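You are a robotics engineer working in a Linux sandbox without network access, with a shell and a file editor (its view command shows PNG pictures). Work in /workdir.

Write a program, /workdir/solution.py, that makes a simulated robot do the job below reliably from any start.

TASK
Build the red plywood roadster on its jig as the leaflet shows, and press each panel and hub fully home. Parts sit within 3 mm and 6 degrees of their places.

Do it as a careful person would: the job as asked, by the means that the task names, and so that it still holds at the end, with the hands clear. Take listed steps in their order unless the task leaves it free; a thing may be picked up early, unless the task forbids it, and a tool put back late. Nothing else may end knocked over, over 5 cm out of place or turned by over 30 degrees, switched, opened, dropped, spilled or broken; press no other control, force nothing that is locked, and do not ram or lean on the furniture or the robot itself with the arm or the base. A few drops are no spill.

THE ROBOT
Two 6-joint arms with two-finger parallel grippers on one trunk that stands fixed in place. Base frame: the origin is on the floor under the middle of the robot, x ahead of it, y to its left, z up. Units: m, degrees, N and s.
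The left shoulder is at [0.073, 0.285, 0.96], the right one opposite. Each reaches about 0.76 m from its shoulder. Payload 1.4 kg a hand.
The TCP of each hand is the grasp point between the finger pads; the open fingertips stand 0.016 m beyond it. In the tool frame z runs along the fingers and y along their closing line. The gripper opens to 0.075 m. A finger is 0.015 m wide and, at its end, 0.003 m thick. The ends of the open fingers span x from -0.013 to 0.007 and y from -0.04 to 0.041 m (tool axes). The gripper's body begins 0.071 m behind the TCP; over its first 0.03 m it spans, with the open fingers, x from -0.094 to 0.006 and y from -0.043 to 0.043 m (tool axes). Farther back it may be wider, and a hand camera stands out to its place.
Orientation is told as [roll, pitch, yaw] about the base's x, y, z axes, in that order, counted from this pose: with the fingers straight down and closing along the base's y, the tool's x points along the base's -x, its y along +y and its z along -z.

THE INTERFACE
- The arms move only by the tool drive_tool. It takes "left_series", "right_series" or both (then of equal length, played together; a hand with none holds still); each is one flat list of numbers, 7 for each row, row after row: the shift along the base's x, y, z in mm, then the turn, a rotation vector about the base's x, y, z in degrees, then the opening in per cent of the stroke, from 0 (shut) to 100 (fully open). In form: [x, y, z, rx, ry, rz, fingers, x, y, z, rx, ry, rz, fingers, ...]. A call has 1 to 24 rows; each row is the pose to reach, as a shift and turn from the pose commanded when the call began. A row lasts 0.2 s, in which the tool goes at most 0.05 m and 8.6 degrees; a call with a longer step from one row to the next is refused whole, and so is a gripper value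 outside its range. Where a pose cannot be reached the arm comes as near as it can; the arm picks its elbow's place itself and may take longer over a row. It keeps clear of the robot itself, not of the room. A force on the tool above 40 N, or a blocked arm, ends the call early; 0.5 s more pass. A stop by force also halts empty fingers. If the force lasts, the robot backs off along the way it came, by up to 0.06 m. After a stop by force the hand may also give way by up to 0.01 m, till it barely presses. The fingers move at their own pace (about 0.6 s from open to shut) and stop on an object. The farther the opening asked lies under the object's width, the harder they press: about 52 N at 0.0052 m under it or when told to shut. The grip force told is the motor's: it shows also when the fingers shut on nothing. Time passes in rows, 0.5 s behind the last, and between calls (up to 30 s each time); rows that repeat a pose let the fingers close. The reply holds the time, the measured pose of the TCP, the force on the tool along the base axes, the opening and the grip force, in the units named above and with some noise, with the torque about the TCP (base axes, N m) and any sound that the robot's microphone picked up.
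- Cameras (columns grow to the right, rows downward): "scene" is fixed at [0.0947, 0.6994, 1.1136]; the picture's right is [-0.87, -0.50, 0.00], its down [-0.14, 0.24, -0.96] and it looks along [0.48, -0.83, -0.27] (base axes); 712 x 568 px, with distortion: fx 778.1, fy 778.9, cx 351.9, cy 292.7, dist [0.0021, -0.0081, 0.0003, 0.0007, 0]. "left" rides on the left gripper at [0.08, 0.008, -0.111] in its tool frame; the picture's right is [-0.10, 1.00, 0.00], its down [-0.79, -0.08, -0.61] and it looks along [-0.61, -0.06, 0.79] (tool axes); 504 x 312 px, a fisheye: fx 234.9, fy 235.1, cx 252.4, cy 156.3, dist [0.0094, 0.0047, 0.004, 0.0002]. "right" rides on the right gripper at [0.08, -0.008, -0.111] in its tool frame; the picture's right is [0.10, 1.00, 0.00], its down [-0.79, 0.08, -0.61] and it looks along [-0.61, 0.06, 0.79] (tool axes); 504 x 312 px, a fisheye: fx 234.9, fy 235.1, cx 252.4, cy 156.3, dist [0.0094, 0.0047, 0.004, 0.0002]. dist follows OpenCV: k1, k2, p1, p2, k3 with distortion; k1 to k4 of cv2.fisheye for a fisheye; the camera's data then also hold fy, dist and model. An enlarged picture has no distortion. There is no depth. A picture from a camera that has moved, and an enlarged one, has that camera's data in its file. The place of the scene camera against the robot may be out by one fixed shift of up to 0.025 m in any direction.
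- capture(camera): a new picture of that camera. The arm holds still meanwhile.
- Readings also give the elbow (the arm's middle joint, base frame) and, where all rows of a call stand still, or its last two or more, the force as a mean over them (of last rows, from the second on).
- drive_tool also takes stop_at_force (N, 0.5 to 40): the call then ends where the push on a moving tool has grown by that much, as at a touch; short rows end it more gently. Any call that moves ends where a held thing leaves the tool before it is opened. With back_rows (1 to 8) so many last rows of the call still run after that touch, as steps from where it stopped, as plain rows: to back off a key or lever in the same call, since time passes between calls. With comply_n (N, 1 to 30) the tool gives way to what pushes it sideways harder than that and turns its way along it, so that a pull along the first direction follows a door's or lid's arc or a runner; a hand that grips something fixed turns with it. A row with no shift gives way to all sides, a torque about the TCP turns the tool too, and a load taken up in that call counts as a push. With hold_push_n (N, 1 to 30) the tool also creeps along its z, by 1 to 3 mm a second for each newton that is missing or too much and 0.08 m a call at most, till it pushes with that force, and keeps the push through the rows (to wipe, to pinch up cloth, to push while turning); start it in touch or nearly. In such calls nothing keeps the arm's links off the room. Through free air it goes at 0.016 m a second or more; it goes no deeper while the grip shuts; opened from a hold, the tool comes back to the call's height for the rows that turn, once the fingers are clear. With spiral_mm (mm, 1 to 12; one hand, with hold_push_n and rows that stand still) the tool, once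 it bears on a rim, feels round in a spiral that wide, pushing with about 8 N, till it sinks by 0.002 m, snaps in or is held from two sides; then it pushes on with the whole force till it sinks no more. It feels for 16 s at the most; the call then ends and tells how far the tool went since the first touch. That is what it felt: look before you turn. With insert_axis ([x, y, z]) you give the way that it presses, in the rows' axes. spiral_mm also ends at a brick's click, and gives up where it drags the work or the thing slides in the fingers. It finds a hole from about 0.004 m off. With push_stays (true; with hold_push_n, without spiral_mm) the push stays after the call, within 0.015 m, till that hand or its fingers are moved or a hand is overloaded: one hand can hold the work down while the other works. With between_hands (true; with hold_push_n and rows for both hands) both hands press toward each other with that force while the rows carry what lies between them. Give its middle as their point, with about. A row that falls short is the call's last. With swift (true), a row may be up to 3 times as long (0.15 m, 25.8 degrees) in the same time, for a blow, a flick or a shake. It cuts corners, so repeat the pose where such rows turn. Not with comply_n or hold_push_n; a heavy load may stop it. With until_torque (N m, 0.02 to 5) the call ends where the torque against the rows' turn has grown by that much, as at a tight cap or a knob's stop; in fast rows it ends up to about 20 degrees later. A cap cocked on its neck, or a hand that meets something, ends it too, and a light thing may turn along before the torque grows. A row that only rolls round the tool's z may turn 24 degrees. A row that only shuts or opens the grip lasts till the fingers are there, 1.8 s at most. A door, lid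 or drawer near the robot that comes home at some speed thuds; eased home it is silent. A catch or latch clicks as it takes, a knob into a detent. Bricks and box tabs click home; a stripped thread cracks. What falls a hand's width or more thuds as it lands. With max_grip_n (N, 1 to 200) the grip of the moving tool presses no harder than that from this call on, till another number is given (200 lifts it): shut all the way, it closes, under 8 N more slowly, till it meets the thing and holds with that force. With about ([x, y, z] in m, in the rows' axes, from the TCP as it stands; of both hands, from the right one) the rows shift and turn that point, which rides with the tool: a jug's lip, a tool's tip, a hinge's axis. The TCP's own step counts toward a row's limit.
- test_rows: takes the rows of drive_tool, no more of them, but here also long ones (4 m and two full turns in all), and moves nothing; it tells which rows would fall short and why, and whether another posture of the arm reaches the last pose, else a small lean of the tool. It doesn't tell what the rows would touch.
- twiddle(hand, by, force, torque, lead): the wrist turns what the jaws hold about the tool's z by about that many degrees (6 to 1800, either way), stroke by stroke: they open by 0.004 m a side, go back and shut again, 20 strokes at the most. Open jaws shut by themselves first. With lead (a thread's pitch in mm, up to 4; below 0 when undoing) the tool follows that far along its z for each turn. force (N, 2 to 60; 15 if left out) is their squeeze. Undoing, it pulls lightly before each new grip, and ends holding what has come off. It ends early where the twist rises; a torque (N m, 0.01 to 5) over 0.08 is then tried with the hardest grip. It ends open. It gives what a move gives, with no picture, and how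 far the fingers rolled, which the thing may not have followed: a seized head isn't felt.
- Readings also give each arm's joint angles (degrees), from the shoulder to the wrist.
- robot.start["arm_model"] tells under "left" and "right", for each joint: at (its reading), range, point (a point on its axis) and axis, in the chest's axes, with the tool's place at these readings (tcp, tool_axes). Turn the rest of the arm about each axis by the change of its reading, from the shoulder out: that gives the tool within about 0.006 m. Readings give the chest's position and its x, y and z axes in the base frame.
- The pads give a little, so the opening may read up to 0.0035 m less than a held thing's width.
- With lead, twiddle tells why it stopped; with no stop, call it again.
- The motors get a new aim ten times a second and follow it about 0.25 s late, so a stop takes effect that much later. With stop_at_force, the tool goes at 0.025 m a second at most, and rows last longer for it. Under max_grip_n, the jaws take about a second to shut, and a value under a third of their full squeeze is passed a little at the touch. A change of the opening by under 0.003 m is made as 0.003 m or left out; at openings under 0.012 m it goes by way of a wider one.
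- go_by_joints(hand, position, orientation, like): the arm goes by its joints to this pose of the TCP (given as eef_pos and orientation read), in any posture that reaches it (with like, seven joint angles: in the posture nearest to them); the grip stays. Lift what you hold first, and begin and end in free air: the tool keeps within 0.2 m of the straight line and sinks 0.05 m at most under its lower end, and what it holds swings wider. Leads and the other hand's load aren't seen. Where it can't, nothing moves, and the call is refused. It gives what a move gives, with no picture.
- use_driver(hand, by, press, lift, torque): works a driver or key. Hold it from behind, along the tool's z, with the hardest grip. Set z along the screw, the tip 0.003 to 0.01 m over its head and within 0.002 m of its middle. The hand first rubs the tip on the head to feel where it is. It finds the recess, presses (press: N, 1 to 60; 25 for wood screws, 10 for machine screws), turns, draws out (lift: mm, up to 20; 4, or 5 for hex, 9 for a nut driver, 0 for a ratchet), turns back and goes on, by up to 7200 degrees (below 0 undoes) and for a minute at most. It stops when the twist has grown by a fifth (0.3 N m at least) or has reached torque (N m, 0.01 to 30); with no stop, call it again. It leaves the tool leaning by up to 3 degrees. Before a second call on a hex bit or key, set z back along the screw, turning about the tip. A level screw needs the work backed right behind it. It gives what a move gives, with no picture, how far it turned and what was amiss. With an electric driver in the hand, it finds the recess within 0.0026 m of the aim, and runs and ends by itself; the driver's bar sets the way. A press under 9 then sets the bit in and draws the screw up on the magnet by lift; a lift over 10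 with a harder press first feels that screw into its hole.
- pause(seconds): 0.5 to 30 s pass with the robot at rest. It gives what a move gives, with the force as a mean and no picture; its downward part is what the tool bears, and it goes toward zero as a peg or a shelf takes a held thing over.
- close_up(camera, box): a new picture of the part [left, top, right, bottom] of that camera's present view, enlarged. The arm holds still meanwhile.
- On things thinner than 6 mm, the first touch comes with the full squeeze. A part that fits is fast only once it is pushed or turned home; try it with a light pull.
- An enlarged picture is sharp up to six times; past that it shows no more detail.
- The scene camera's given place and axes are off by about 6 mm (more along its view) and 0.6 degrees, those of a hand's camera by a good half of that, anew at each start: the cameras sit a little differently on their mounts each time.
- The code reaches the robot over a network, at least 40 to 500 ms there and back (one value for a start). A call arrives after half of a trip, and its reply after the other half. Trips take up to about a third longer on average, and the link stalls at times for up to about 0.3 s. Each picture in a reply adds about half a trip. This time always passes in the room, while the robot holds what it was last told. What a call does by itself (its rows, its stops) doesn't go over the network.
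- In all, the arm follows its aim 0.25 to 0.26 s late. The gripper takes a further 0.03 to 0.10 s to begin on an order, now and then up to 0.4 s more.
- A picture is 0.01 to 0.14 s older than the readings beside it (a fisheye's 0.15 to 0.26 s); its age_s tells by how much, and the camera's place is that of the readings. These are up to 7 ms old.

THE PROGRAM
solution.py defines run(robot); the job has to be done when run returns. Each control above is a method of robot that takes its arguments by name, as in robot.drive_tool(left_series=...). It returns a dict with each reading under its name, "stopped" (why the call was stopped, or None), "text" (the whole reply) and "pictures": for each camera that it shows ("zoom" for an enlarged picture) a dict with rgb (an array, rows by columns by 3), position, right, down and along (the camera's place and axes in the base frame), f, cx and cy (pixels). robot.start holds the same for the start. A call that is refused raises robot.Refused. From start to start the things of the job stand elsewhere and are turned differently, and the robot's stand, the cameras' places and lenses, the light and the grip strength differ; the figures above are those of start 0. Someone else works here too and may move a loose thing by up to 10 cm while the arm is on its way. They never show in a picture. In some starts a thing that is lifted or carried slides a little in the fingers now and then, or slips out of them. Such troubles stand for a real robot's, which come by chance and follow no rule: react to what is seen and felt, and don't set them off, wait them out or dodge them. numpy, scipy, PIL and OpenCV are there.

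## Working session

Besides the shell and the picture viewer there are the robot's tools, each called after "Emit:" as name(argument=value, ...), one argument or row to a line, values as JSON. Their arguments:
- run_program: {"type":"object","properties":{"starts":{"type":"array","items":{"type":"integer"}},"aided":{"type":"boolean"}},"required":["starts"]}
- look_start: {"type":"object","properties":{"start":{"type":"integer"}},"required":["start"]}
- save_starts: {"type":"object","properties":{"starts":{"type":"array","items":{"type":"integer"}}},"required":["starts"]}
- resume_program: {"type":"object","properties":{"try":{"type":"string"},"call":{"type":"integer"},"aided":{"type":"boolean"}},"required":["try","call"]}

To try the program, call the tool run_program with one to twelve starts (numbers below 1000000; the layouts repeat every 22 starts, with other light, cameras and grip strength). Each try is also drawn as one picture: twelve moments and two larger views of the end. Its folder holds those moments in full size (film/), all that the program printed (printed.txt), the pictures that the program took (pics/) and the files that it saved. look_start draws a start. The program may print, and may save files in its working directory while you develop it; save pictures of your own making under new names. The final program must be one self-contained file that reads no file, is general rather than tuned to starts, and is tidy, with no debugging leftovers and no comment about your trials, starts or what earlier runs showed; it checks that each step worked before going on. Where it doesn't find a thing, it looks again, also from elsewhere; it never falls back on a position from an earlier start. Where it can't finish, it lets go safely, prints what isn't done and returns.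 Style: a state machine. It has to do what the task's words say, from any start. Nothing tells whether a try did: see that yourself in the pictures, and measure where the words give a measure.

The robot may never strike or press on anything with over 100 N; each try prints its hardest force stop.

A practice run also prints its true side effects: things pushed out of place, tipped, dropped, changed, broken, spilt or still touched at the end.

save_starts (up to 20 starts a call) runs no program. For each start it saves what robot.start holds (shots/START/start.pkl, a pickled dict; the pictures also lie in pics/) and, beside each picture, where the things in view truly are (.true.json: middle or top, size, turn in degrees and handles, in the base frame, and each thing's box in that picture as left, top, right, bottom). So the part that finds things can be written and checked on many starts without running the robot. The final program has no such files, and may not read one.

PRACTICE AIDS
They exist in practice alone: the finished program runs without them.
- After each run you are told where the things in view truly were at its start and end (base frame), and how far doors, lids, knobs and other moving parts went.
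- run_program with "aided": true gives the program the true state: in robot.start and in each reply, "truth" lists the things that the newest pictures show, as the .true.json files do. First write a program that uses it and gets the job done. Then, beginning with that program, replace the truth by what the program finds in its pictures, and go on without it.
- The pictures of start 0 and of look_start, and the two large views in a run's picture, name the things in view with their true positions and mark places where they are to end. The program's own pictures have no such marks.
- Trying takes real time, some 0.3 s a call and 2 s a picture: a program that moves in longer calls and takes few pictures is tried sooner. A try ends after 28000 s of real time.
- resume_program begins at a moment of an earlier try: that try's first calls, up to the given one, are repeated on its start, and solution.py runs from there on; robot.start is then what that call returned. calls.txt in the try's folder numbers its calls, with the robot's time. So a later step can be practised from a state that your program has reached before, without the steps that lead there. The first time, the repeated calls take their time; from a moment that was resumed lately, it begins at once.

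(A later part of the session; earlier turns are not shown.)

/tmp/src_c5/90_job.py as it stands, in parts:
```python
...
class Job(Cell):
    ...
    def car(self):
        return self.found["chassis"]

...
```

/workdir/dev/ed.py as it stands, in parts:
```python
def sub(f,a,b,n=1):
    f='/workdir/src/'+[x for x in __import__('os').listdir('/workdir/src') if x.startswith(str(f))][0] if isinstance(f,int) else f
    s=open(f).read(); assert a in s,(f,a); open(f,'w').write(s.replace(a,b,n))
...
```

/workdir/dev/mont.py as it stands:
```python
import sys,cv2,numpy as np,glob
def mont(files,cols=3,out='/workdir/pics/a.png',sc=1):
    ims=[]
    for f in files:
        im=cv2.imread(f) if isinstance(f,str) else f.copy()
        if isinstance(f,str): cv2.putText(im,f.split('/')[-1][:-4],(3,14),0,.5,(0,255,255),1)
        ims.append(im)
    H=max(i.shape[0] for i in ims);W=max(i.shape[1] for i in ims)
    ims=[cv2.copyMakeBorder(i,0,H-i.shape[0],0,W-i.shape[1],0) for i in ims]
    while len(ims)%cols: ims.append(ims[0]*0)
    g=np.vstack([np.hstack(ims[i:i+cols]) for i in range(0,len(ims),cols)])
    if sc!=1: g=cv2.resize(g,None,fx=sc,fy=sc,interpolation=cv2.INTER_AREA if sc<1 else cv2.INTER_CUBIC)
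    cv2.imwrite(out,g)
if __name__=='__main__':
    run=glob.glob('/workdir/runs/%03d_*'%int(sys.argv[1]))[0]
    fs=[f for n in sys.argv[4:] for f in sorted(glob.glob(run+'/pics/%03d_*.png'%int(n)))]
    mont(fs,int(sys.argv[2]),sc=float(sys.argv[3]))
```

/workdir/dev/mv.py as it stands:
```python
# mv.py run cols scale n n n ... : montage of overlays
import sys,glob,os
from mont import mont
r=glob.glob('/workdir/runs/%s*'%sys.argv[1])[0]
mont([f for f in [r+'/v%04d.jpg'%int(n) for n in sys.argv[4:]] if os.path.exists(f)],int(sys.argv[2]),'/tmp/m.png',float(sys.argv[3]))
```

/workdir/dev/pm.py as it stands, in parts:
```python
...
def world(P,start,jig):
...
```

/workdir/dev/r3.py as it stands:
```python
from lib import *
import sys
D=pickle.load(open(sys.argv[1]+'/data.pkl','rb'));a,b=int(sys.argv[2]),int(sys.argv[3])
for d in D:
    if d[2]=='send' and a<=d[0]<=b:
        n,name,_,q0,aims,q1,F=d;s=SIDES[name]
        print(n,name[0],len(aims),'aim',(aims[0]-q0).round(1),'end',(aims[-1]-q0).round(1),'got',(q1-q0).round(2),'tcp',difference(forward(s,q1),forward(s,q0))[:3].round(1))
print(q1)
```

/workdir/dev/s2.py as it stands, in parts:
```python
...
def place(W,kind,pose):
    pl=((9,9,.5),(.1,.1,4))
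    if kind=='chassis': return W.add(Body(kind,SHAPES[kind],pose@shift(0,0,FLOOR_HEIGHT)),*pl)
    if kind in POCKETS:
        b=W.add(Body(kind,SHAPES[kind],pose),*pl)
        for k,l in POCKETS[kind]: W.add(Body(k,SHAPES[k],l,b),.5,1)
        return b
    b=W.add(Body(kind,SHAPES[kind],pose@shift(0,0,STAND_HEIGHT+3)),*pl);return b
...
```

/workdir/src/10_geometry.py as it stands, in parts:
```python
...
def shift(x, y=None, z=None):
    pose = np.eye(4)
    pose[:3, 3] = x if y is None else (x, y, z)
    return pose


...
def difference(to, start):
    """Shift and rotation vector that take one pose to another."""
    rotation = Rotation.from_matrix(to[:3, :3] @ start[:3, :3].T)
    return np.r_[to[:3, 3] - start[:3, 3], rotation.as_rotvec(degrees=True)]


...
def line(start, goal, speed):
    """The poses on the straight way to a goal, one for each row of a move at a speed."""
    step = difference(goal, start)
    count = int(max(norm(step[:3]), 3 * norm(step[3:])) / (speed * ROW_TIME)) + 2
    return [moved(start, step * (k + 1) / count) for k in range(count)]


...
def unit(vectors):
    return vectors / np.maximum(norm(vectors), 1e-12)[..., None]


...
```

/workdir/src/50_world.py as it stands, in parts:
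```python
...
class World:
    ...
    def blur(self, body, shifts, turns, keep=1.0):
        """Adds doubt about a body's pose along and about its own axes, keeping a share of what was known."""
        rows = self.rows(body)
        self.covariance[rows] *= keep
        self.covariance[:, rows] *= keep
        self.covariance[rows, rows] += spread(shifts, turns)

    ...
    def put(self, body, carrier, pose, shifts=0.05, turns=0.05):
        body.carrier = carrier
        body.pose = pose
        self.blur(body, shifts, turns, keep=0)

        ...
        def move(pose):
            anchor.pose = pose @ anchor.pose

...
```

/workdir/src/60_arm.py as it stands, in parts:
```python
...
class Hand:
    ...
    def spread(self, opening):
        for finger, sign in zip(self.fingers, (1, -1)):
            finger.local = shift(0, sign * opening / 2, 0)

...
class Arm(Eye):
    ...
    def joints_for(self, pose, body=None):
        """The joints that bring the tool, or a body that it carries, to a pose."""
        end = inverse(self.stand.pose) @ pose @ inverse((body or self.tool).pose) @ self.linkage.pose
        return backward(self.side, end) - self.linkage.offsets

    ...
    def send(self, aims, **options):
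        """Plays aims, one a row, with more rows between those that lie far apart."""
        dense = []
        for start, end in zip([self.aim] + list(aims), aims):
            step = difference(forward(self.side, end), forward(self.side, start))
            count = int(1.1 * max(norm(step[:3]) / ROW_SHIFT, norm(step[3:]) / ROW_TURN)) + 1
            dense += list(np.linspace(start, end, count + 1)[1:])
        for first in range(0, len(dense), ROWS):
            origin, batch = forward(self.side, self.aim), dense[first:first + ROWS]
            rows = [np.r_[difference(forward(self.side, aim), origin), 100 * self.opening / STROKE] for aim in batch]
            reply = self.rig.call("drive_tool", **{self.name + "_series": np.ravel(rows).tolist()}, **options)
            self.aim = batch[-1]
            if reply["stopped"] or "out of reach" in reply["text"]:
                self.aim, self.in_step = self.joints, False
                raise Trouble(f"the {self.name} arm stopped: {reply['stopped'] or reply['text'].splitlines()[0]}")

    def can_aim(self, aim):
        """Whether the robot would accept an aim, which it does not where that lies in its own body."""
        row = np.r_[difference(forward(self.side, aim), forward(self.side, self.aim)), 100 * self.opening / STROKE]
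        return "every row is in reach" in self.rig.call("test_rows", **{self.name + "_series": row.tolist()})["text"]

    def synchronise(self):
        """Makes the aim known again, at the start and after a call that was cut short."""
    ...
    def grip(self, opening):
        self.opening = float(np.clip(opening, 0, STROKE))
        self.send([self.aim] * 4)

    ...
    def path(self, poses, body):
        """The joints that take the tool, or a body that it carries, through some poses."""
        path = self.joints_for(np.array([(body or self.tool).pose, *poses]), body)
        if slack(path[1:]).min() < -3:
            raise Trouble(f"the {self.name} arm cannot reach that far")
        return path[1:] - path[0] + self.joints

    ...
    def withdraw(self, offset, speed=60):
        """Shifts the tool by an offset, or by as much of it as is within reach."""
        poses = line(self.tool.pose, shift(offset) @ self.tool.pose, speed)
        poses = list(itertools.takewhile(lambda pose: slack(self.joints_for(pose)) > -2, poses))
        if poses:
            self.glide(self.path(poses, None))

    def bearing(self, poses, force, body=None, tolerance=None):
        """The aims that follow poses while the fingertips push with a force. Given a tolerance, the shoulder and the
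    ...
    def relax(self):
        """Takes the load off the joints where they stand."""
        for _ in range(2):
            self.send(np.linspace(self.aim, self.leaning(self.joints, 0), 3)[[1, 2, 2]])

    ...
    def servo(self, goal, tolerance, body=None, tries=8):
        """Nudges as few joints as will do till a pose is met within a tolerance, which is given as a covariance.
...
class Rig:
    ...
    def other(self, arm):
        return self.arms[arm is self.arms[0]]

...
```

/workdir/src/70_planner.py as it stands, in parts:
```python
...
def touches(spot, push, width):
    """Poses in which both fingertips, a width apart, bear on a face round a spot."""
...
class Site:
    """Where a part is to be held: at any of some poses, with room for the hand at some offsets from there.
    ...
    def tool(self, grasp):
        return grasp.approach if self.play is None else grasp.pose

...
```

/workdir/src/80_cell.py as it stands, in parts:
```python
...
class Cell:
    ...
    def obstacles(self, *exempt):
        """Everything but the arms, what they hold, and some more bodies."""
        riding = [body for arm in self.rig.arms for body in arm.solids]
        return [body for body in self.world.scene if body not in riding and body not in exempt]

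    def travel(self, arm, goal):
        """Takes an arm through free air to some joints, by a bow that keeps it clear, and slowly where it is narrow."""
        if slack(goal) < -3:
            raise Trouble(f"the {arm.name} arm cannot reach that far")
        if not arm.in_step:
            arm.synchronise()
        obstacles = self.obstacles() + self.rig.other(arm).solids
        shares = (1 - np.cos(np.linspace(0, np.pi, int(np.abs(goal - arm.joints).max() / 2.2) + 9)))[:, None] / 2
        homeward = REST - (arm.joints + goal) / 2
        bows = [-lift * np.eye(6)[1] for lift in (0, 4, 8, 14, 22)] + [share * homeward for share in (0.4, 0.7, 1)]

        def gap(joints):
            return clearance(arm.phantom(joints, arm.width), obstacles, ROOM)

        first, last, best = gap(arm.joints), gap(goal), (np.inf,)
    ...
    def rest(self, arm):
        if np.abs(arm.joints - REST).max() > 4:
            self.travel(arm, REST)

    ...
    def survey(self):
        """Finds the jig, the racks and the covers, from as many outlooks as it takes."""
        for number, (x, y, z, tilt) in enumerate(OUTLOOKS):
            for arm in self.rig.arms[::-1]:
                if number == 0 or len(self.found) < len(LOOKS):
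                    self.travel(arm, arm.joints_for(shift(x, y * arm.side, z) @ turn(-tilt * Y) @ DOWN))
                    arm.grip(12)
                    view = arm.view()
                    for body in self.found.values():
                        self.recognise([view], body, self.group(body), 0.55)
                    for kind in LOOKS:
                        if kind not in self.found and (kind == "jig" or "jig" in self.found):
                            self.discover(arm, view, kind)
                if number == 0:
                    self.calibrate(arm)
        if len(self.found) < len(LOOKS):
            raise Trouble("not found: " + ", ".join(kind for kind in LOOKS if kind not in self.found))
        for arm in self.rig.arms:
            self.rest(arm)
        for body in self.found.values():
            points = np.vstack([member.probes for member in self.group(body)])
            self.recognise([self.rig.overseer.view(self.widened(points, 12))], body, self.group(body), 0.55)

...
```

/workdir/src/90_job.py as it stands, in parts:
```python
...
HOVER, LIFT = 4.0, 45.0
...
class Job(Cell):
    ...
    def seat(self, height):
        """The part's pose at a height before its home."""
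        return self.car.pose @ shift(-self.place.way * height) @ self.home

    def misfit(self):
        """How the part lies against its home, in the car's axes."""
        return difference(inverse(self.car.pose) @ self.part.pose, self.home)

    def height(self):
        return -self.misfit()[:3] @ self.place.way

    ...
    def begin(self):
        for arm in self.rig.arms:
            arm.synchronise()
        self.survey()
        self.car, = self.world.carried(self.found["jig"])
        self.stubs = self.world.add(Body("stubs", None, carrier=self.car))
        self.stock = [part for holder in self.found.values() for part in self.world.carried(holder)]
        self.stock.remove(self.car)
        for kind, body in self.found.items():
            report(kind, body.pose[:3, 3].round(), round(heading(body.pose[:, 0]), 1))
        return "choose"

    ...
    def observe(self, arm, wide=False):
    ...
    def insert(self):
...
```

```bash
cd /workdir && cat src/40_vision.py
```

```text
# ------------------------------------------------------------------------------------------------------------ vision

def tones(rgb):
    """Brightness and two colour ratios, on a scale that shade and colour cast only shift."""
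    red, green, blue = np.moveaxis(np.log(np.maximum(rgb, 0) + 12.0), -1, 0)
    return np.stack([(red + green + blue) * 0.25, red - green, (blue - green) * 0.8], -1)


def agreement(seen, expected):
    """From 0 to 1: how well a change of tones across an edge agrees with the expected one."""
    seen_size, expected_size = norm(seen) + 1e-6, norm(expected) + 1e-6
    cosine = np.sum(seen * expected, -1) / (seen_size * expected_size)
    ratio = np.minimum(np.minimum(seen_size / expected_size * 1.8, expected_size / seen_size * 2.5), 1)
    return np.clip((cosine - 0.2) / 0.65, 0, 1) * ratio


class View:
    """A picture, with the camera that took it."""

    def __init__(self, picture, camera):
        self.camera = camera
        self.rgb = cv2.GaussianBlur(np.asarray(picture["rgb"], np.float32), (0, 0), 0.7)
        self.size = np.array(self.rgb.shape[1::-1])
        self.focal = np.array([picture["f"], picture.get("fy", picture["f"])])
        self.centre = np.array([picture["cx"], picture["cy"]]) - 0.5
        self.bend = np.r_[np.asarray(picture["dist"])[::-1], 1] if picture.get("model") == "fisheye" else None

    def project(self, points):
        local = apply(inverse(self.camera.pose), points)
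        if self.bend is None:
            return self.centre + self.focal * local[..., :2] / np.maximum(local[..., 2:], 1)
        angle = np.arctan2(norm(local[..., :2]), local[..., 2])[..., None]
        return self.centre + self.focal * unit(local[..., :2]) * angle * np.polyval(self.bend, angle ** 2)

    def rays(self, pixels):
        flat = (pixels - self.centre) / self.focal
        if self.bend is None:
            local = unit(np.c_[flat, np.ones(len(flat))])
        else:
            angle = radius = norm(flat)[:, None]
            for _ in range(5):
                angle = radius / np.polyval(self.bend, np.minimum(angle, 1.4) ** 2)
            local = np.c_[unit(flat) * np.sin(angle), np.cos(angle)]
        return local @ self.camera.pose[:3, :3].T

    def shows(self, pixels, margin=4):
        inside = (pixels > margin).all(-1) & (pixels < self.size - 1 - margin).all(-1)
        return inside if self.bend is None else inside & (norm((pixels - self.centre) / self.focal) < 1.05)

    def sample(self, pixels, picture=None):
        pixels = pixels.astype(np.float32)
        return cv2.remap(self.rgb if picture is None else picture, pixels[..., 0], pixels[..., 1], cv2.INTER_LINEAR,
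                         borderMode=cv2.BORDER_REPLICATE)


class Outline:
    """Points on the edges of some bodies that a view should show, with the change of tones expected across each."""

    def __init__(self, view, scene, bodies, gap=2.0, fine=False, cell=4):
        origin = view.camera.pose[:3, 3]
        kept = [body.shape.sharp | (not fine) for body in bodies]
        points = np.vstack([apply(body.pose, body.shape.points[keep]) for body, keep in zip(bodies, kept)])
        tangents = np.vstack([body.shape.tangents[keep] @ body.pose[:3, :3].T for body, keep in zip(bodies, kept)])
        owners = np.repeat(np.arange(len(bodies)), [keep.sum() for keep in kept])
        pixels = view.project(points)
        chosen = np.flatnonzero(view.shows(pixels))
        rays = points[chosen] - origin
        chosen = chosen[cast(scene, origin, unit(rays))[0] > norm(rays) - 0.4]
        along = view.project(points[chosen] + tangents[chosen]) - pixels[chosen]
        across = unit(along)[:, ::-1] * (1, -1)
        keys = np.c_[pixels[chosen] // cell, np.round(np.arctan2(across[:, 1], across[:, 0]) % np.pi * 1.5)]
        first = np.unique(keys, axis=0, return_index=True)[1]
        chosen, across = chosen[first], across[first]

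        offsets = np.array([-1.25, -0.4, 0.4, 1.25]) * gap
        probes = pixels[chosen, None] + offsets[:, None] * across[:, None]
        _, colour, normal, _ = cast(scene, origin, view.rays(probes.reshape(-1, 2)))
        tone = tones(shaded(colour, normal)).reshape(-1, 4, 3)
        step = tone[:, 2] - tone[:, 1]
        clutter = norm(tone[:, 0] - tone[:, 1]) + norm(tone[:, 3] - tone[:, 2])
        good = (norm(step) > 0.2) & (clutter < 0.5 * norm(step)) & (colour.reshape(-1, 4) != NOTHING).all(1)
        if not any(body.shape.slabs[0].face == HAND for body in bodies):
            good &= (colour.reshape(-1, 4) != HAND).all(1)
        chosen = chosen[good]

        self.view, self.gap = view, gap
        self.points, self.pixels, self.owners = points[chosen], pixels[chosen], owners[chosen]
        self.across, self.step = across[good], step[good]
        self.weights = np.clip(norm(self.step) / 0.7, 0, 1)
        self.slopes = np.stack([view.project(self.points + axis) - self.pixels for axis in (X, Y, Z)], -1)

    def flow(self, pivot):
        """How each point moves in the picture when the bodies shift and turn about the pivot."""
        return np.concatenate([self.slopes, np.radians(np.cross((self.points - pivot)[:, None], self.slopes))], -1)

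    def search(self, reach, count=4):
        """Finds the likeliest edges in the picture within reach of each point: their offsets and agreements."""
        margin = int(np.ceil(self.gap)) + 1
        steps = np.arange(-reach - margin, reach + margin + 1)
        line = self.pixels[:, None] + steps[:, None] * self.across[:, None]
        along = self.across[:, None, ::-1] * (1, -1)
        profile = sum(self.view.sample(line + side * along) for side in (-1, 0, 1)) / 3
        slope = norm(np.gradient(profile, axis=1))
        before, here, after = (slope[:, margin + k:len(steps) - margin + k] for k in (-1, 0, 1))
        tone, span = tones(profile), margin - 1
        seen = tone[:, margin + span:len(steps) - margin + span] - tone[:, margin - span:-margin - span]
        score = agreement(seen, self.step[:, None]) * ((here >= before) & (here > after))
        score *= self.view.shows(line[:, margin:-margin], 2)
        offset = steps[margin:-margin] + np.clip(0.5 * (after - before) / (2 * here - before - after + 1e-6), -1, 1)
        best = np.argsort(-score, axis=1)[:, :count]
        self.offsets, self.scores = np.take_along_axis(offset, best, 1), np.take_along_axis(score, best, 1)
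        return self

    def matches(self, tolerance):
        return (self.scores * np.exp(-0.5 * (self.offsets / tolerance) ** 2)).max(1)


def settle(outlines, pivot, doubt, done, start, widths):
    """The motion that brings outlines onto the edges found, given the doubt about a pose already moved by done."""
    rows = np.vstack([np.einsum("ni,nij->nj", outline.across, outline.flow(pivot)) for outline in outlines])
    offsets, scores, weights = (np.concatenate([getattr(outline, name) for outline in outlines])
                                for name in ("offsets", "scores", "weights"))
    prior, motion = np.linalg.inv(doubt), start
    worth = weights * min(0.3, 25 / weights.sum())
    for width in widths:
        misses = offsets - (rows @ motion)[:, None]
        belief = scores * np.exp(-0.5 * (misses / width) ** 2)
        belief *= (worth / (belief.sum(1) + 0.15) / (0.5 * width) ** 2)[:, None]
        information = rows.T @ (rows * belief.sum(1)[:, None]) + prior
        motion = motion + np.linalg.solve(information, rows.T @ (belief * misses).sum(1) - prior @ (motion + done))
    misses = offsets - (rows @ motion)[:, None]
    quality = np.average((scores * np.exp(-0.5 * (misses / 1.2) ** 2)).max(1), weights=weights)
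    return motion, quality, np.linalg.inv(information)


def first_guesses(outline, pivot, doubt, count):
    """Motions under which a whole outline lies on like edges of the picture, searched as wide as the doubt goes."""
    view, chosen = outline.view, np.random.default_rng(0).permutation(len(outline.pixels))[:260]
    flow, across, weights = outline.flow(pivot)[chosen], outline.across[chosen], outline.weights[chosen]
    mean = flow.mean(0)
    scatter = mean @ doubt @ mean.T
    gain = doubt @ mean.T @ np.linalg.inv(scatter)
    rest = doubt - gain @ mean @ doubt
    draws = np.random.default_rng(1).multivariate_normal(np.zeros(6), rest, 16, check_valid="ignore")
    strain = np.sqrt(np.mean(np.einsum("nij,kj->kni", flow, draws) ** 2))
    reach = 2.6 * np.sqrt(np.diag(scatter)) + 2
    stride = max(1.5, reach.max() / 18)
    draws = np.vstack([np.zeros(6), draws[:int(np.clip(8 * (strain / stride - 0.5), 0, 16))]])
    grid = np.stack(np.meshgrid(*[np.arange(-r, r + stride, stride) for r in reach]), -1).reshape(-1, 2)
    distance = np.einsum("ni,ij,nj->n", grid, np.linalg.inv(scatter + np.eye(2)), grid)
    grid, distance = grid[distance < 9], distance[distance < 9]
    tone, span = tones(cv2.GaussianBlur(view.rgb, (0, 0), 0.45 * stride)), max(1.5, 0.9 * stride)
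    found = []
    for draw in draws:
        pixels = (outline.pixels[chosen] + flow @ draw)[:, None] + grid
        seen = view.sample(pixels + span * across[:, None], tone) - view.sample(pixels - span * across[:, None], tone)
        score = weights @ agreement(seen, outline.step[chosen, None]) / weights.sum() - 0.004 * distance
        for _ in range(3):
            best = score.argmax()
            found.append((score[best], draw + gain @ grid[best]))
            score[norm(grid - grid[best]) < 2.5 * stride] = -1
    found.sort(key=lambda guess: -guess[0])
    return [motion for _, motion in found[:count]], stride


class Fit:
    """How well bodies matched a picture, on how much edge, and the doubt that is left."""

    def __init__(self, quality=0.0, support=0.0, doubt=None):
        self.quality, self.support, self.doubt, self.surprise = quality, support, doubt, 0.0


def align(views, scene, bodies, move, pivot, doubt, guesses=3):
    """Matches bodies to views. move(pose) is to displace the bodies against the cameras by that pose."""

    def outlines(reach, fine):
        found = [Outline(view, scene, bodies, 1.5 if view.bend is not None else 2.0, fine) for view in views]
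        return [outline.search(reach) for outline in found if len(outline.pixels) > 5]

    def refine(done, reach, widths, fine):
        found = outlines(reach, fine)
        if not found:
            return done, Fit()
        motion, quality, left = settle(found, pivot, doubt, done, np.zeros(6), widths)
        move(twist(motion, pivot))
        return done + motion, Fit(quality, sum(outline.weights.sum() for outline in found), left)

    found = outlines(2, False)
    if not found:
        return Fit()
    starts, stride = first_guesses(max(found, key=lambda outline: len(outline.pixels)), pivot, doubt, guesses)
    width = max(2.5, 1.3 * stride)
    trials = []
    for start in starts:
        move(twist(start, pivot))
        done, fit = refine(start, int(2.5 * width), np.geomspace(width, 1.2, 14), False)
        move(inverse(twist(done - start, pivot) @ twist(start, pivot)))
        trials.append((fit.quality - 0.004 * done @ np.linalg.solve(doubt, done), done))
        if fit.quality > 0.72:
            break
    done = max(trials, key=lambda trial: trial[0])[1]
    move(twist(done, pivot))
    done, fit = refine(done, 6, np.geomspace(2.5, 1.0, 10), False)
    done, fit = refine(done, 3, np.geomspace(1.3, 0.8, 6), all(view.bend is None for view in views))
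    fit.surprise = done @ np.linalg.solve(doubt, done)
    return fit
```

```bash
cd /workdir && python3 dev/mv.py runs/028_start8 3 0.75 1061 1062 1063 1074 1075; python3 dev/r3.py runs/028_start8 1058 1074 | cut -c1-220; ls runs/028_start8/film | head -20; sed -n '1060,1070p' runs/028_start8/calls.txt | cut -c1-200
```

```text
1058 l 21 aim [-0.4 -1.9 -1.1  1.   1.1  0.6] end [-28.5 -64.5  -2.9  60.2  24.8  63. ] got [-28.5 -65.7  -1.3  59.2  25.   62.8] tcp [-207.5  323.4  385.1]
1059 r 4 aim [-11.6  -9.2  15.8  -0.2 -16.7  -1.3] end [-11.6  -9.2  15.8  -0.2 -16.7  -1.3] got [ 0.   0.   0.   0.   0.  -0.1] tcp [-0.  -0.1  0. ]
1060 r 23 aim [-1.   0.6  1.2 -0.6 -1.  -1.1] end [-10.   22.6  59.2 -25.6 -41.5 -78.6] got [ -9.2  18.9  55.2 -26.8 -47.1 -77.7] tcp [  -3.    37.3 -381.6]
1064 r 14 aim [-0.4  0.9  1.3 -0.5  0.8 -0.5] end [-0.4  7.   6.3 -4.5  6.  -0.5] got [ 0.5  2.1  2.9 -5.   0.3  0.3] tcp [ -2.    2.2 -22.7]
1065 r 9 aim [-1.2  1.1  1.5  1.2  1.  -1.2] end [-1.4  4.1  3.9  1.4  5.  -1.6] got [-0.4 -1.   0.7  1.3 -0.8 -1.1] tcp [-6.7 -0.6  2.9]
1066 r 10 aim [-0.5  1.2  1.7 -0.4  1.1  0.3] end [-0.5  5.   3.3  0.   7.1 -0.1] got [ 0.2 -0.5  0.3 -0.9  1.6  0.8] tcp [ 2.4 -3.2  0.7]
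1067 r 9 aim [-1.3  1.3  1.8  1.2  1.3 -1.2] end [-1.3  5.5  3.4  0.9  4.5 -1.3] got [-0.2  0.2  0.4  0.6 -1.  -0.2] tcp [-5.3  1.4 -2.3]
1068 r 9 aim [-1.3  1.4  2.   0.4  1.4 -1.2] end [-1.2  5.6  2.9  0.4  5.6 -1.2] got [-0.2  0.9 -0.3 -0.6  0.  -0.4] tcp [ 3.1 -1.1 -3.6]
1069 r 10 aim [-0.5  1.6  2.2  1.2  1.6 -0.5] end [-0.5  4.7  3.2  0.8  6.5 -0.5] got [ 0.2 -0.6  0.3  1.3  1.2  0. ] tcp [-6.  -2.5  0.8]
1070 r 9 aim [-1.3  1.7  2.3 -0.4  1.8 -0.5] end [-1.1  5.6  3.  -0.7  4.7 -0.5] got [-0.2  0.3  0.1 -1.  -0.5  0.1] tcp [ 2.9  0.4 -1.4]
1071 r 9 aim [-0.5  1.8  2.5  0.4  1.9 -0.5] end [-0.5  5.2  3.   0.4  6.2 -0.5] got [ 0.5  0.1  0.6 -0.1  1.1  0. ] tcp [-4.  -0.4 -3.8]
1072 r 9 aim [-1.3  1.9  2.6  0.4  2.1 -0.5] end [-1.3  5.4  2.4  0.4  4.4 -0.5] got [-0.1  0.   0.4 -0.1 -0.5  0.1] tcp [-2.3  0.8 -1.2]
1073 r 18 aim [-1.3  2.   2.8 -0.4  2.2 -0.4] end [-1.1  9.   2.7 -3.8  5.5 -0.2] got [-0.2  3.2  0.3 -3.9  0.6  0.6] tcp [  6.6  -2.6 -18.3]
[  2.3  22.6 117.5  33.3  61.6 -76.6]
00_0s.png
01_46s.png
02_92s.png
03_155s.png
04_242s.png
05_376s.png
06_518s.png
07_675s.png
08_832s.png
09_1026s.png
10_1262s.png
11_1474s.png
1060 1424.5 s drive_tool
1061 1424.6 s capture
1062 1424.8 s close_up
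1063 1425.0 s close_up
1064 1428.7 s drive_tool
1065 1431.0 s drive_tool
1066 1433.6 s drive_tool
1067 1436.0 s drive_tool
1068 1438.4 s drive_tool
1069 1440.9 s drive_tool
1070 1443.3 s drive_toolTraceback (most recent call last):
  File "/workdir/dev/mv.py", line 4, in <module>
    r=glob.glob('/workdir/runs/%s*'%sys.argv[1])[0]
      ~~~~~~~~~~~~~~~~~~~~~~~~~~~~~~~~~~~~~~~~~~^^^
IndexError: list index out of range
```

View /tmp/m.png

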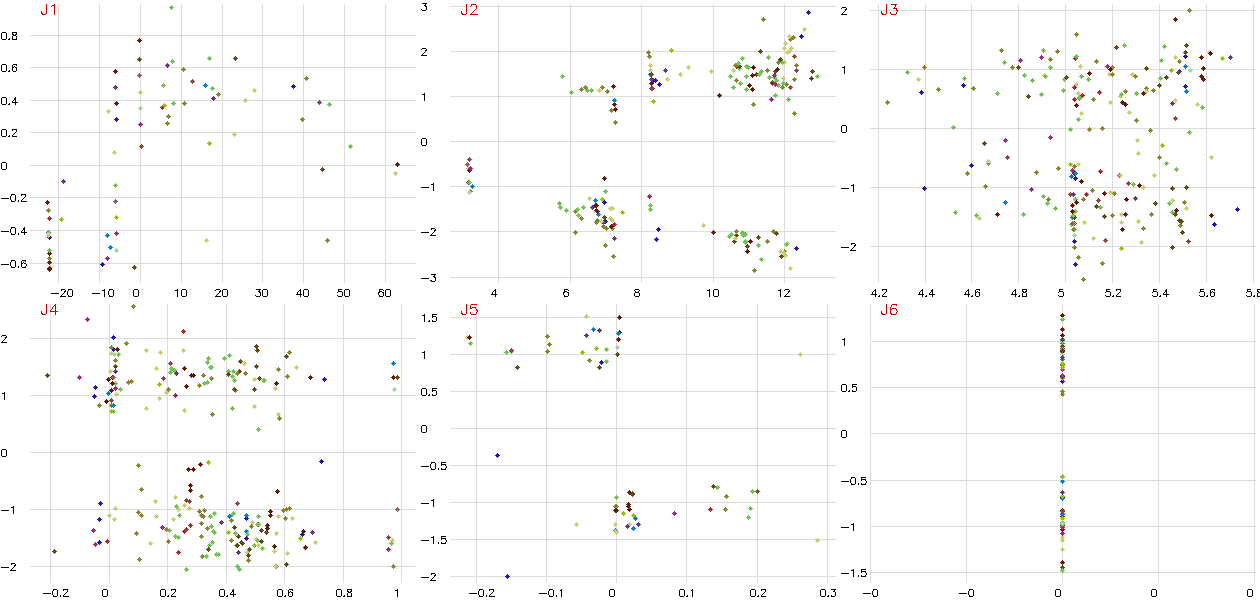

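```bash
cd /workdir && grep -h "stopped in row" runs/028_*/log.txt | cut -c1-420 | head; echo; awk -F'[][ ]' '$2>=520' runs/028_start3/log.txt | grep -v "see chassis" | cut -c1-170 | head -60
```

```text
[135 192s] !! drive_tool stopped in row 9 (left hand): the arm was blocked; the commanded pose is now the measured one ['heard: snap', 'stopped in row 9 (left hand): the arm was blocked; the commanded pose is now the measured one']
[487 653s] !! drive_tool stopped in row 7 (right hand): the arm was blocked; the commanded pose is now the measured one ['stopped in row 7 (right hand): the arm was blocked; the commanded pose is now the measured one']
[490 657s] !! drive_tool stopped in row 9 (right hand): the force on the tool passed its limit at 40 N (the readings are from after the stop); the commanded pose is now the measured one ['heard: snap', 'stopped in row 9 (right hand): the force on the tool passed its limit at 40 N (the readings are from after the stop); the commanded pose is now the measured one']
[541 718s] !! drive_tool stopped in row 4 (left hand): the held thing left the tool; the commanded pose is now the measured one ['stopped in row 4 (left hand): the held thing left the tool; the commanded pose is now the measured one']
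<run_path>.Trouble: the left arm stopped: stopped in row 4 (left hand): the held thing left the tool; the commanded pose is now the measured one
[86 120s] !! drive_tool stopped in row 10 (left hand): the arm was blocked; the commanded pose is now the measured one ['stopped in row 10 (left hand): the arm was blocked; the commanded pose is now the measured one']
[89 124s] !! drive_tool stopped in row 8 (left hand): the arm was blocked; the commanded pose is now the measured one ['heard: snap', 'stopped in row 8 (left hand): the arm was blocked; the commanded pose is now the measured one']
[163 216s] !! drive_tool stopped in row 10 (left hand): the arm was blocked; the commanded pose is now the measured one ['stopped in row 10 (left hand): the arm was blocked; the commanded pose is now the measured one']
[166 220s] !! drive_tool stopped in row 8 (left hand): the arm was blocked; the commanded pose is now the measured one ['stopped in row 8 (left hand): the arm was blocked; the commanded pose is now the measured one']
[169 223s] !! drive_tool stopped in row 9 (left hand): the arm was blocked; the commanded pose is now the measured one ['stopped in row 9 (left hand): the arm was blocked; the commanded pose is now the measured one']

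[520 692s]   see windscreen S q0.91 s261 m1  [ 0.  -0.2 -0.1  0.1 -0.1  0.2]
[521 693s]   see windscreen Z q0.63 s496 m0  [-0.  0.  0.  0.  0. -0.]
[523 696s]   see windscreen S q0.89 s291 m0  [ 0.2  0.2 -0.3  0.1  0.1  0.1]
[524 697s]   see windscreen Z q0.61 s487 m1  [-0.  -0.   0.1 -0.   0.  -0. ]
[529 702s]   servo l [ 0.5 -1.5  2.4 -0.  -0.6 -0.4] -> [ 2.5 -2.1  1.1 -0.3 -0.9 -0.1] n 5
[530 703s]   see windscreen S q0.87 s292 m3  [-1.9 -0.4  0.2 -0.  -0.  -0.2]
[531 704s]   see windscreen Z q0.62 s497 m3  [ 0.2  0.   0.3 -0.   0.   0. ]
[536 709s]   servo l [ 4.3 -0.9  1.  -0.3 -0.9  0.2] -> [ 1.2 -0.2  0.1 -0.4 -0.3  0.1] n 5
[536 709s] STATE insert windscreen t=707
[538 711s]   see windscreen S q0.90 s296 m1  [-1.   0.2 -0.9  0.2  0.1 -0.1]
[539 713s]   see windscreen Z q0.62 s488 m0  [-0.1  0.  -0.   0.   0.   0. ]
[539 713s]   gate 40 [ 0.5 -0.8 36.2  0.   0.   0. ] [ 4.59 -7.08  0.44]
[541 718s] !! drive_tool stopped in row 4 (left hand): the held thing left the tool; the commanded pose is now the measured one ['stopped in row 4 (left hand): the held t
[541 718s] Traceback (most recent call last):
<run_path>.Trouble: the left arm stopped: stopped in row 4 (left hand): the held thing left the tool; the commanded pose is now the measured one
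[541 718s] END
```

```bash
cd /workdir && awk -F'[][ ]' '$2>=606' runs/028_start5/log.txt | grep -v "see " | cut -c1-170 | head -40; cat dev/mv.py
```

```text
[617 785s]   servo l [ 3.1 -1.7  1.3 -0.4 -0.   0. ] -> [ 4.2 -0.5  5.7 -0.2 -0.2  0.4] n 5
[624 795s]   servo l [ 4.3 -0.9  6.4 -0.3 -0.2  0.5] -> [ 4.3 -1.3  5.5 -0.1 -0.3  0.2] n 5
[624 795s] STATE insert windscreen t=809
[627 798s]   gate 40 [-3.2  0.3 36.2  0.3  0.  -0.3] [-4.14  4.89  0.21]
[631 805s]   gate 18 [-3.1 -0.1 17.9  0.2  0.4 -0.2] [-3.66  4.12  1.68]
[632 808s]   swept 1.00 0.50 [ 0.3  0.2 17.1  0.2 -0.3 -0.1] [-4.65  4.55  2.25]
[635 812s]   gate 18 [-4.1 -0.2 17.7 -0.   3.5  0.1] [-1.13  1.45  5.63]
[636 817s]   swept 1.00 0.64 [ 1.4  0.8 18.2  0.   0.1 -0. ] [-4.1   4.05  2.92]
[639 820s]   gate 18 [ 5.   0.  17.4 -0.1 -1.2  0.5] [ 2.48 -3.11  5.27]
[640 824s]   swept -1.00 0.64 [-2.2 -0.6 19.7 -0.3 -0.5 -0.2] [ 5.61 -5.8   1.47]
[643 828s]   gate 18 [-6.4  0.2 17.8 -0.   2.9 -0.2] [-4.8   6.22  2.93]
[644 832s]   swept 1.00 0.56 [-1.3  1.  18.4  0.   0.6 -0.3] [-2.87  2.44  3.28]
[647 836s]   gate 18 [ 1.9  0.2 17.7  0.1 -0.4  0.2] [-0.07 -0.16  5.7 ]
[648 838s]   swept -1.00 1.27 [-3.3 -0.5 19.9 -0.2 -0.2  0.1] [ 5.25 -5.27  1.32]
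[651 842s]   gate 18 [-6.   0.2 17.7  0.1  1.8  0.1] [-4.13  5.43  3.66]
[652 846s]   swept 1.00 1.12 [ 3.6  0.6 18.4  0.1 -0.4  0.1] [-5.16  6.07  2.72]
[655 850s]   gate 18 [ 0.6  0.1 17.9 -0.  -0.2  0. ] [ 5.39 -5.83  1.14]
[656 852s]   swept -1.00 1.01 [-4.5 -0.1 19.2 -0.1 -0.1  0.2] [ 4.94 -5.46  0.69]
[659 856s]   gate 18 [-5.2  0.2 17.7  0.1  0.2  0. ] [-3.75  4.29  3.49]
[660 859s]   swept 1.00 0.79 [ 0.5  0.7 18.   0.1 -0.   0. ] [-5.12  5.32  3.02]
[663 863s]   gate 18 [ 3.1 -0.1 17.9 -0.3 -1.2  0.3] [ 0.36 -0.61  6.38]
[664 866s]   swept -1.00 1.46 [-3.4 -0.9 20.3 -0.3 -0.6  0.3] [ 5.38 -4.46  0.59]
[667 870s]   gate 18 [-5.  -0.  17.9  0.3  0.5  0.2] [-5.01  5.77  3.9 ]
[668 873s]   swept 1.00 1.62 [ 5.2  0.4 17.9  0.  -0.3  0.2] [-4.95  5.25  2.62]
[669 875s] Traceback (most recent call last):
<run_path>.Trouble: the windscreen does not go in
[669 875s] END
# mv.py run cols scale n n n ... : montage of overlays
import sys,glob,os
from mont import mont
r=glob.glob('/workdir/runs/%s*'%sys.argv[1])[0]
mont([f for f in [r+'/v%04d.jpg'%int(n) for n in sys.argv[4:]] if os.path.exists(f)],int(sys.argv[2]),'/tmp/m.png',float(sys.argv[3]))
```

```bash
cd /workdir && grep -l " hub" runs/*/log.txt | tr '\n' ' '; for r in $(grep -l "== .* hub " runs/*/log.txt); do echo "# $r"; grep -E "== (push|touched|pushed|before|final .*hub|hold|press hub)|!!" $r | awk '/hub/{f=1} f' | cut -c1-190 | head -34; done
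```

```text
runs/023_start1/log.txt runs/028_start8/log.txt # runs/023_start1/log.txt
[140 234s] == final rear left hub True False [  1.2   4.4   0.2 -12.2   0.   -5.7]
[140 234s] == press hub left 7.26
[164 270s] == touched [  1.3   4.2   0.2 -12.2   0.3  -5.5] [2.3 3.5 2.9 0.  0.4 0.2]
[165 272s] !! drive_tool stopped in row 5 (left hand): the force on the tool passed its limit at 63 N (the readings are from after the stop); the commanded pose is now the measured one ['sto
[166 272s] == push 10 False [  1.3   4.2   0.2 -12.2   0.3  -5.5] 23.80
[167 274s] == push 15 False [  1.3   4.2   0.2 -12.2   0.3  -5.5] 14.80
[168 276s] == push 20 False [  1.3   4.2   0.2 -12.2   0.3  -5.5] 14.80
[169 277s] == push 25 False [  1.3   4.2   0.2 -12.2   0.3  -5.5] 14.80
[170 279s] == push 30 False [  1.3   4.2   0.2 -12.2   0.3  -5.5] 14.80
[171 281s] == push 35 False [  1.3   4.2   0.2 -12.2   0.3  -5.5] 14.80
# runs/028_start8/log.txt
[932 1238s] == final rear left hub True False [-0.4  5.5 -0.2 -8.4 -0.1 -0.2]
[932 1238s] == press hub left 3.54 [ 0.32  0.77 -0.56  0.87  0.    0.5   0.38 -0.64 -0.66]
[939 1249s] == hold down 7.71 [[ -0.     0.5   -0.87]
[952 1269s] == before [ 0.   5.6 -0.3 -8.5  0.1 -0.4] [ 0.3  2.5 -0.2 -0.  -0.1 -0.4]
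[956 1277s] == touched [ 0.3  1.5  0.2  0.8  0.6 -0.3] [-1.2  2.5  0.9  0.8  0.1  0.2] [-6.67  6.78  1.68] [ 1.38 -0.4  19.44]
[958 1282s] == push 10 False [ 0.3  1.5  0.2  0.8  0.6 -0.3] 15.60
[960 1287s] == push 15 False [ 0.3  1.5  0.2  0.8  0.6 -0.3] 15.60
[961 1287s] !! test_rows None ['left hand would fall short: row 1 (row 1: the arm would meet the other arm; short by 0.017 m and 3.0 degrees; no clear posture reaches the last pose from here
[961 1287s] == pushed [-4.1  1.1 -3.1  1.8  0.6  0.2] [-2.7  3.8  1.4] [ 1.5 -1.7 17.9]
[972 1307s] == final rear left hub True False [ 0.2  2.6  0.2  0.6 -0.3 -0.2]
[972 1308s] == press hub left 3.55 [ 0.32  0.77 -0.56  0.87  0.    0.5   0.38 -0.64 -0.66]
[978 1315s] == hold down 7.98 [[ -0.     0.5   -0.87]
[995 1348s] == before [ 0.2  2.6  0.2  0.4  0.  -0.3] [ 0.1  3.   0.8 -0.2  0.2 -0.3]
[999 1359s] == touched [0.3 1.4 0.1 0.4 0.4 0.3] [-1.2  2.1 -0.5  0.9 -0.1  0.7] [-6.65  7.24  2.04] [-0.47 -1.31 18.22]
[1001 1365s] == push 10 False [0.3 1.4 0.1 0.4 0.4 0.3] 15.60
[1003 1369s] !! drive_tool stopped in row 7 (left hand): the force on the tool passed its limit at 40 N (the readings are from after the stop); the commanded pose is now the measured one ['s
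[1004 1370s] == push 15 False [0.3 1.4 0.1 0.4 0.4 0.3] 15.60
[1005 1370s] !! test_rows None ['left hand would fall short: row 1 (row 1: the arm would meet the other arm; short by 0.009 m and 2.0 degrees; no clear posture reaches the last pose from her
[1005 1370s] == pushed [-1.6  1.5 -5.4  2.1  0.2  1.1] [-0.2  1.   0.1] [-0.7 -1.2  3.2]
[1016 1391s] == final rear left hub True False [ 0.2  2.7  0.2  0.1 -0.1 -0.1]
[1016 1391s] == press hub left 3.56 [ 0.32  0.77 -0.56  0.87  0.    0.5   0.38 -0.64 -0.66]
[1023 1400s] == hold down 7.27 [[ -0.     0.5   -0.87]
[1035 1416s] == before [ 0.2  2.5  0.   0.2  0.1 -0.3] [-0.5  2.4  0.3  1.4 -0.4  0.2]
[1039 1425s] == touched [ 0.3  1.  -0.1  0.4  0.1  0.1] [ 1.9  1.6  0.1  0.4 -0.2  0.7] [-7.09  6.83  1.79] [-0.1   0.    1.59]
[1041 1430s] == push 10 False [ 0.3  1.  -0.1  0.4  0.1  0.1] 15.60
[1043 1435s] == push 15 False [ 0.3  1.  -0.1  0.4  0.1  0.1] 15.60
[1045 1440s] == push 20 False [ 0.3  1.  -0.1  0.4  0.1  0.1] 15.60
[1046 1440s] !! test_rows None ['left hand would fall short: row 1 (row 1: the arm would meet the other arm; short by 0.018 m and 3.0 degrees; no clear posture reaches the last pose from her
[1046 1440s] == pushed [ 2.1 -0.5 -9.7  1.2  0.9  0.2] [-5.2  6.5  2.9] [ 0.  -0.3  1.2]
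[1057 1459s] == final rear left hub True False [ 0.1  3.   0.2  0.2 -0.2 -1.1]
```

```bash
cd /workdir && cat dev/ed.py build.sh && python3 - <<'E'
import sys; sys.path.insert(0,'dev')
from ed import *
sub(60,'''        dense = []
        for start''','''        if not self.in_step:
            self.synchronise()
        dense = []
        for start''')
sub(60,'''                self.aim, self.in_step = self.joints, False
''','''                for arm in self.rig.arms:
                    arm.aim, arm.in_step = arm.joints, False
''')
sub(60,'''        """Whether the robot would accept an aim, which it does not where that lies in its own body."""
''','''        """Whether the robot would accept an aim, which it does not where that lies in its own body."""
        if not self.in_step:
            self.synchronise()
''')
sub(80,'''        if not arm.in_step:
            arm.synchronise()
''','')
sub(90,'''        for arm in self.rig.arms:
            arm.synchronise()
        self.survey()''','''        self.survey()''')
E
cat > dev/e16.py <<'E'
def experiment(job):
    self=job
    part, out = self.part, -self.way
    offsets = [0 * Z, 14 * out, 14 * out + LIFT * Z]
    site = Site([self.car.pose @ shift(self.home[:3, 3])], offsets, self.obstacles(part), 0, self.way)
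    choices = list(touches(Z - 3 * self.place.way, self.place.way, 16))
    holds = [hold for arm in self.rig.arms for hold in site.holds(arm, choices, 1)]
    hold = min(holds, key=lambda hold: hold.cost)
    arm, helper, self.route = hold.arm, self.rig.other(hold.arm), [hold]
    def goal(height):
        return shift(out * height) @ self.car.pose @ shift(self.home[:3, 3]) @ hold.grasp.pose
    self.rest(helper)
    arm.grip(hold.grasp.width)
    self.travel(arm, arm.joints_for(shift(LIFT * Z) @ goal(14)))
    self.observe(arm, True)
    arm.move(goal(self.height() + 6))
    for _ in range(2):
        self.observe(arm)
        if arm.servo(goal(self.height() + 3), spread((1.2, 1.5, 1.2), 3), None, 5) == 0:
            break
    aims = arm.bearing(line(arm.tool.pose, goal(self.height() - 2), 15), 0.5 * self.way, None, spread((0.7, 1.5, 0.7), 5))
    arm.send(aims + aims[-1:] * 2)
    aims = arm.bearing(line(arm.tool.pose, goal(1), 10), 4 * self.way)
    arm.send(aims + aims[-1:] * 2)
    self.world.put(part, self.stubs, self.seat(2), (0.3, 3, 0.3), 2)
    self.observe(arm)
    def show(f):
        self.world.blur(self.car,(.5,1,1),(3,.5,1)); self.observe(arm)
        print(_R.n,f,self.rig.snapped,'car',difference(self.car.local,self.car.usual).round(1),'hub',self.misfit().round(1),'tool',difference(arm.tool.pose,goal(0)).round(1),arm.force)
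    show(4)
    for f in (7,10,13,16,20,24,28):
        hard=arm.bearing([arm.tool.pose], f*unit(self.way-.25*Z))[0]
        if not arm.can_aim(hard): print('no aim'); break
        try: arm.send([*np.linspace(arm.aim,hard,4)[1:],hard,hard])
        except Trouble as t: print(t); break
        show(f)
        if self.rig.snapped or abs(difference(self.car.local,self.car.usual)[3])>5: break
    arm.relax(); show(0)
    arm.withdraw(10*out,30); show(0)
E
./build.sh "dict(ck='/workdir/runs/028_start8/ck0932.pkl', quiet=1)" dev/e16.py
```

```text
def sub(f,a,b,n=1):
    f='/workdir/src/'+[x for x in __import__('os').listdir('/workdir/src') if x.startswith(str(f))][0] if isinstance(f,int) else f
    s=open(f).read(); assert a in s,(f,a); open(f,'w').write(s.replace(a,b,n))
def between(f,a,b,new):
    f='/workdir/src/'+[x for x in __import__('os').listdir('/workdir/src') if x.startswith(str(f))][0] if isinstance(f,int) else f
    s=open(f).read(); i=s.index(a); j=s.index(b,i+1) if b else len(s); open(f,'w').write(s[:i]+new+s[j:])
#!/bin/bash
# build.sh final | build.sh "dict(ck=..., until=...)" [experiment.py]
cd /workdir
python3 - "$@" <<'PY'
import sys,glob
src='\n\n'.join(open(f).read().strip('\n')+'\n' for f in sorted(glob.glob('src/*.py')))
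if sys.argv[1]!='final':
    src+='\nOPT = '+sys.argv[1]+'\n'+(open(sys.argv[2]).read() if len(sys.argv)>2 else '')+open('dev/wrap.py').read()
compile(src,'solution.py','exec');open('solution.py','w').write(src)
PY
```

Emit:
resume_program(
  try="028_start8",
  call=932,
)

```text
start 8: the program ran to its end; ended at 1274 s after 57 calls; force stops 0; side effects: big holder is still touched; picture: runs/029_start8/film.png
truly, at the start (base frame, m): black road wheel middle [0.426, -0.24, 0.775], turned -97.0 degrees; black road wheel middle [0.415, -0.33, 0.775], turned -97.0 degrees; black road wheel middle [0.468, -0.246, 0.775], turned -97.0 degrees; black road wheel middle [0.456, -0.335, 0.775], turned -97.0 degrees; red body side middle [0.553, 0.095, 0.767], turned -177.0 degrees; red body side middle [0.595, 0.097, 0.767], turned -177.0 degrees; black radiator middle [0.382, 0.244, 0.775], turned -79.0 degrees; red tailboard middle [0.402, 0.146, 0.775], turned -79.0 degrees; pale cross wall middle [0.42, 0.252, 0.775], turned -79.0 degrees; pale cross wall middle [0.439, 0.154, 0.775], turned -79.0 degrees; big windscreen middle [0.473, 0.212, 0.791], turned -79.0 degrees; striped engine cover middle [0.624, -0.276, 0.757], turned -69.0 degrees; red rear deck middle [0.69, -0.395, 0.757], turned -95.0 degrees; pale hub middle [0.39, -0.191, 0.76], turned 83.0 degrees; pale hub middle [0.382, -0.25, 0.76], turned 83.0 degrees; pale hub middle [0.375, -0.31, 0.76], turned 83.0 degrees
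truly, at the end (base frame, m): black road wheel middle [0.576, -0.15, 0.773], turned 178.0 degrees; black road wheel middle [0.58, -0.054, 0.773], turned -1.0 degrees; black road wheel middle [0.436, -0.145, 0.773], turned 178.0 degrees; black road wheel middle [0.439, -0.05, 0.773], turned -2.0 degrees; red body side middle [0.516, -0.067, 0.786], turned -92.0 degrees; red body side middle [0.513, -0.133, 0.786], turned -92.0 degrees; black radiator middle [0.405, -0.096, 0.789], turned -92.0 degrees; red tailboard middle [0.611, -0.104, 0.789], turned -92.0 degrees; pale cross wall middle [0.472, -0.099, 0.789], turned -92.0 degrees; pale cross wall middle [0.554, -0.102, 0.789], turned -92.0 degrees; big windscreen middle [0.499, -0.1, 0.805], turned -92.0 degrees; striped engine cover middle [0.438, -0.098, 0.813], turned -92.0 degrees; red rear deck middle [0.584, -0.103, 0.813], turned -92.0 degrees; pale hub middle [0.58, -0.047, 0.774], turned -88.0 degrees; pale hub middle [0.382, -0.25, 0.76], turned 83.0 degrees; pale hub middle [0.375, -0.31, 0.76], turned 83.0 degrees
955 4 False car [-0.5 -0.5  0.7  0.6  0.  -2. ] hub [-0.1  4.7  0.1 -9.6  0.2 -2.6] tool [-0.7  5.5 -0.3 -0.8  0.2  1.8] [-6.42  7.2   1.79]
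959 7 False car [-0.6 -0.6  0.6  0.5  0.  -2. ] hub [-0.1  4.7  0.1 -9.5  0.2 -2.6] tool [-3.4  0.6 -4.  -0.1  0.7  1.4] [-1.6   7.46  2.28]
963 10 False car [-0.7 -0.9  0.7  0.3  0.  -2.1] hub [-0.1  4.7  0.1 -9.5  0.2 -2.6] tool [-4.2  0.2 -4.1  0.4  0.9  2.1] [-2.61 11.47  3.58]
967 13 False car [-0.9 -0.9  0.6  0.1  0.  -2.1] hub [-0.1  4.7  0.1 -9.5  0.2 -2.6] tool [-4.4  1.1 -3.9  0.2  1.2  2.2] [-0.32 13.27  3.89]
971 16 False car [-1.  -1.1  0.7 -0.   0.  -2.2] hub [-0.1  4.7  0.1 -9.5  0.2 -2.6] tool [-4.6  1.4 -3.7  0.3  1.4  2.5] [-3.95 18.35  4.84]
975 20 False car [-1.1 -1.2  0.7 -0.   0.1 -2.2] hub [-0.1  4.7  0.1 -9.5  0.2 -2.6] tool [-4.6  1.5 -3.7  0.2  1.6  2.8] [-4.38 22.51  6.52]
979 24 False car [-1.1 -1.2  0.7 -0.   0.1 -2.3] hub [-0.1  4.7  0.1 -9.5  0.2 -2.6] tool [-5.   1.2 -3.8 -0.1  1.8  3.5] [-3.03 25.49  7.6 ]
the left arm stopped: stopped in row 5 (left hand): the arm was blocked (hand on something outside); the commanded pose is now the measured one
986 0 False car [-0.8 -0.8  0.5  0.   0.  -1.9] hub [-0.1  4.7  0.1 -9.5  0.2 -2.6] tool [ 1.5 11.2 -5.2  0.4  1.7  4.8] [-1.1  1.2 -0.2]
989 0 False car [-0.7 -0.6  0.4 -0.   0.  -1.9] hub [-0.1  4.7  0.1 -9.5  0.2 -2.6] tool [ 1.9 16.1 -4.5 -0.2  1.1  4.1] [ 0.2  0.2 -0.1]
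calls 989 real 953 sim 1273.1
```

```bash
cd /workdir/dev && python3 mv.py 029_start8 3 0.8 954 955 974 975 988 989; grep -E "see hub" ../runs/029_start8/log.txt | cut -c1-100 | tail -24
```

```text
[940 888s]   see hub S q0.00 s0 m0 BAD [0. 0. 0. 0. 0. 0.]
[941 889s]   see hub Z q0.89 s75 m5  [-0.   0.4  0.3  0.1  0.1 -0.2]
[943 891s]   see hub S q0.00 s0 m0 BAD [0. 0. 0. 0. 0. 0.]
[944 892s]   see hub Z q0.96 s63 m2  [ 0.   0.2  0.2 -0.   0.1 -0.2]
[952 901s]   see hub S q0.00 s0 m0 BAD [0. 0. 0. 0. 0. 0.]
[953 902s]   see hub Z q0.98 s61 m27  [ 0.   2.5 -0.  -9.9  0.6 -2.5]
[954 904s]   see hub S q0.00 s0 m0 BAD [0. 0. 0. 0. 0. 0.]
[955 905s]   see hub Z q0.98 s62 m7  [-0.   0.5  0.3  0.4 -0.  -0.1]
[958 909s]   see hub S q0.00 s0 m0 BAD [0. 0. 0. 0. 0. 0.]
[959 910s]   see hub Z q0.51 s71 m37 BAD [ 0.1 -2.   0.   0.2 -0.2  0.5]
[962 914s]   see hub S q0.00 s0 m0 BAD [0. 0. 0. 0. 0. 0.]
[963 915s]   see hub Z q0.44 s67 m40 BAD [ 0.1 -2.4 -0.1  0.1 -0.1  0.7]
[966 919s]   see hub S q0.00 s0 m0 BAD [0. 0. 0. 0. 0. 0.]
[967 920s]   see hub Z q0.50 s74 m42 BAD [ 0.  -1.5  0.2  0.4 -0.   0.2]
[970 924s]   see hub S q0.00 s0 m0 BAD [0. 0. 0. 0. 0. 0.]
[971 926s]   see hub Z q0.48 s72 m39 BAD [-0.1 -1.3  0.3  0.4 -0.1  0.4]
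[974 930s]   see hub S q0.00 s0 m0 BAD [0. 0. 0. 0. 0. 0.]
[975 932s]   see hub Z q0.50 s71 m38 BAD [-0.1 -1.1  0.3  0.5 -0.   0.4]
[978 936s]   see hub S q0.00 s0 m0 BAD [0. 0. 0. 0. 0. 0.]
[979 938s]   see hub Z q0.48 s69 m48 BAD [-0.1 -1.8  0.2  0.5 -0.1  0.8]
[985 946s]   see hub S q0.00 s0 m0 BAD [0. 0. 0. 0. 0. 0.]
[986 948s]   see hub Z q0.16 s70 m3 BAD [ 1.4  0.1 -1.3 -0.2  0.1  0.2]
[988 952s]   see hub S q0.00 s0 m0 BAD [0. 0. 0. 0. 0. 0.]
[989 953s]   see hub Z q0.17 s68 m5 BAD [ 1.7  2.5 -0.9  0.4  0.1 -0.2]
```

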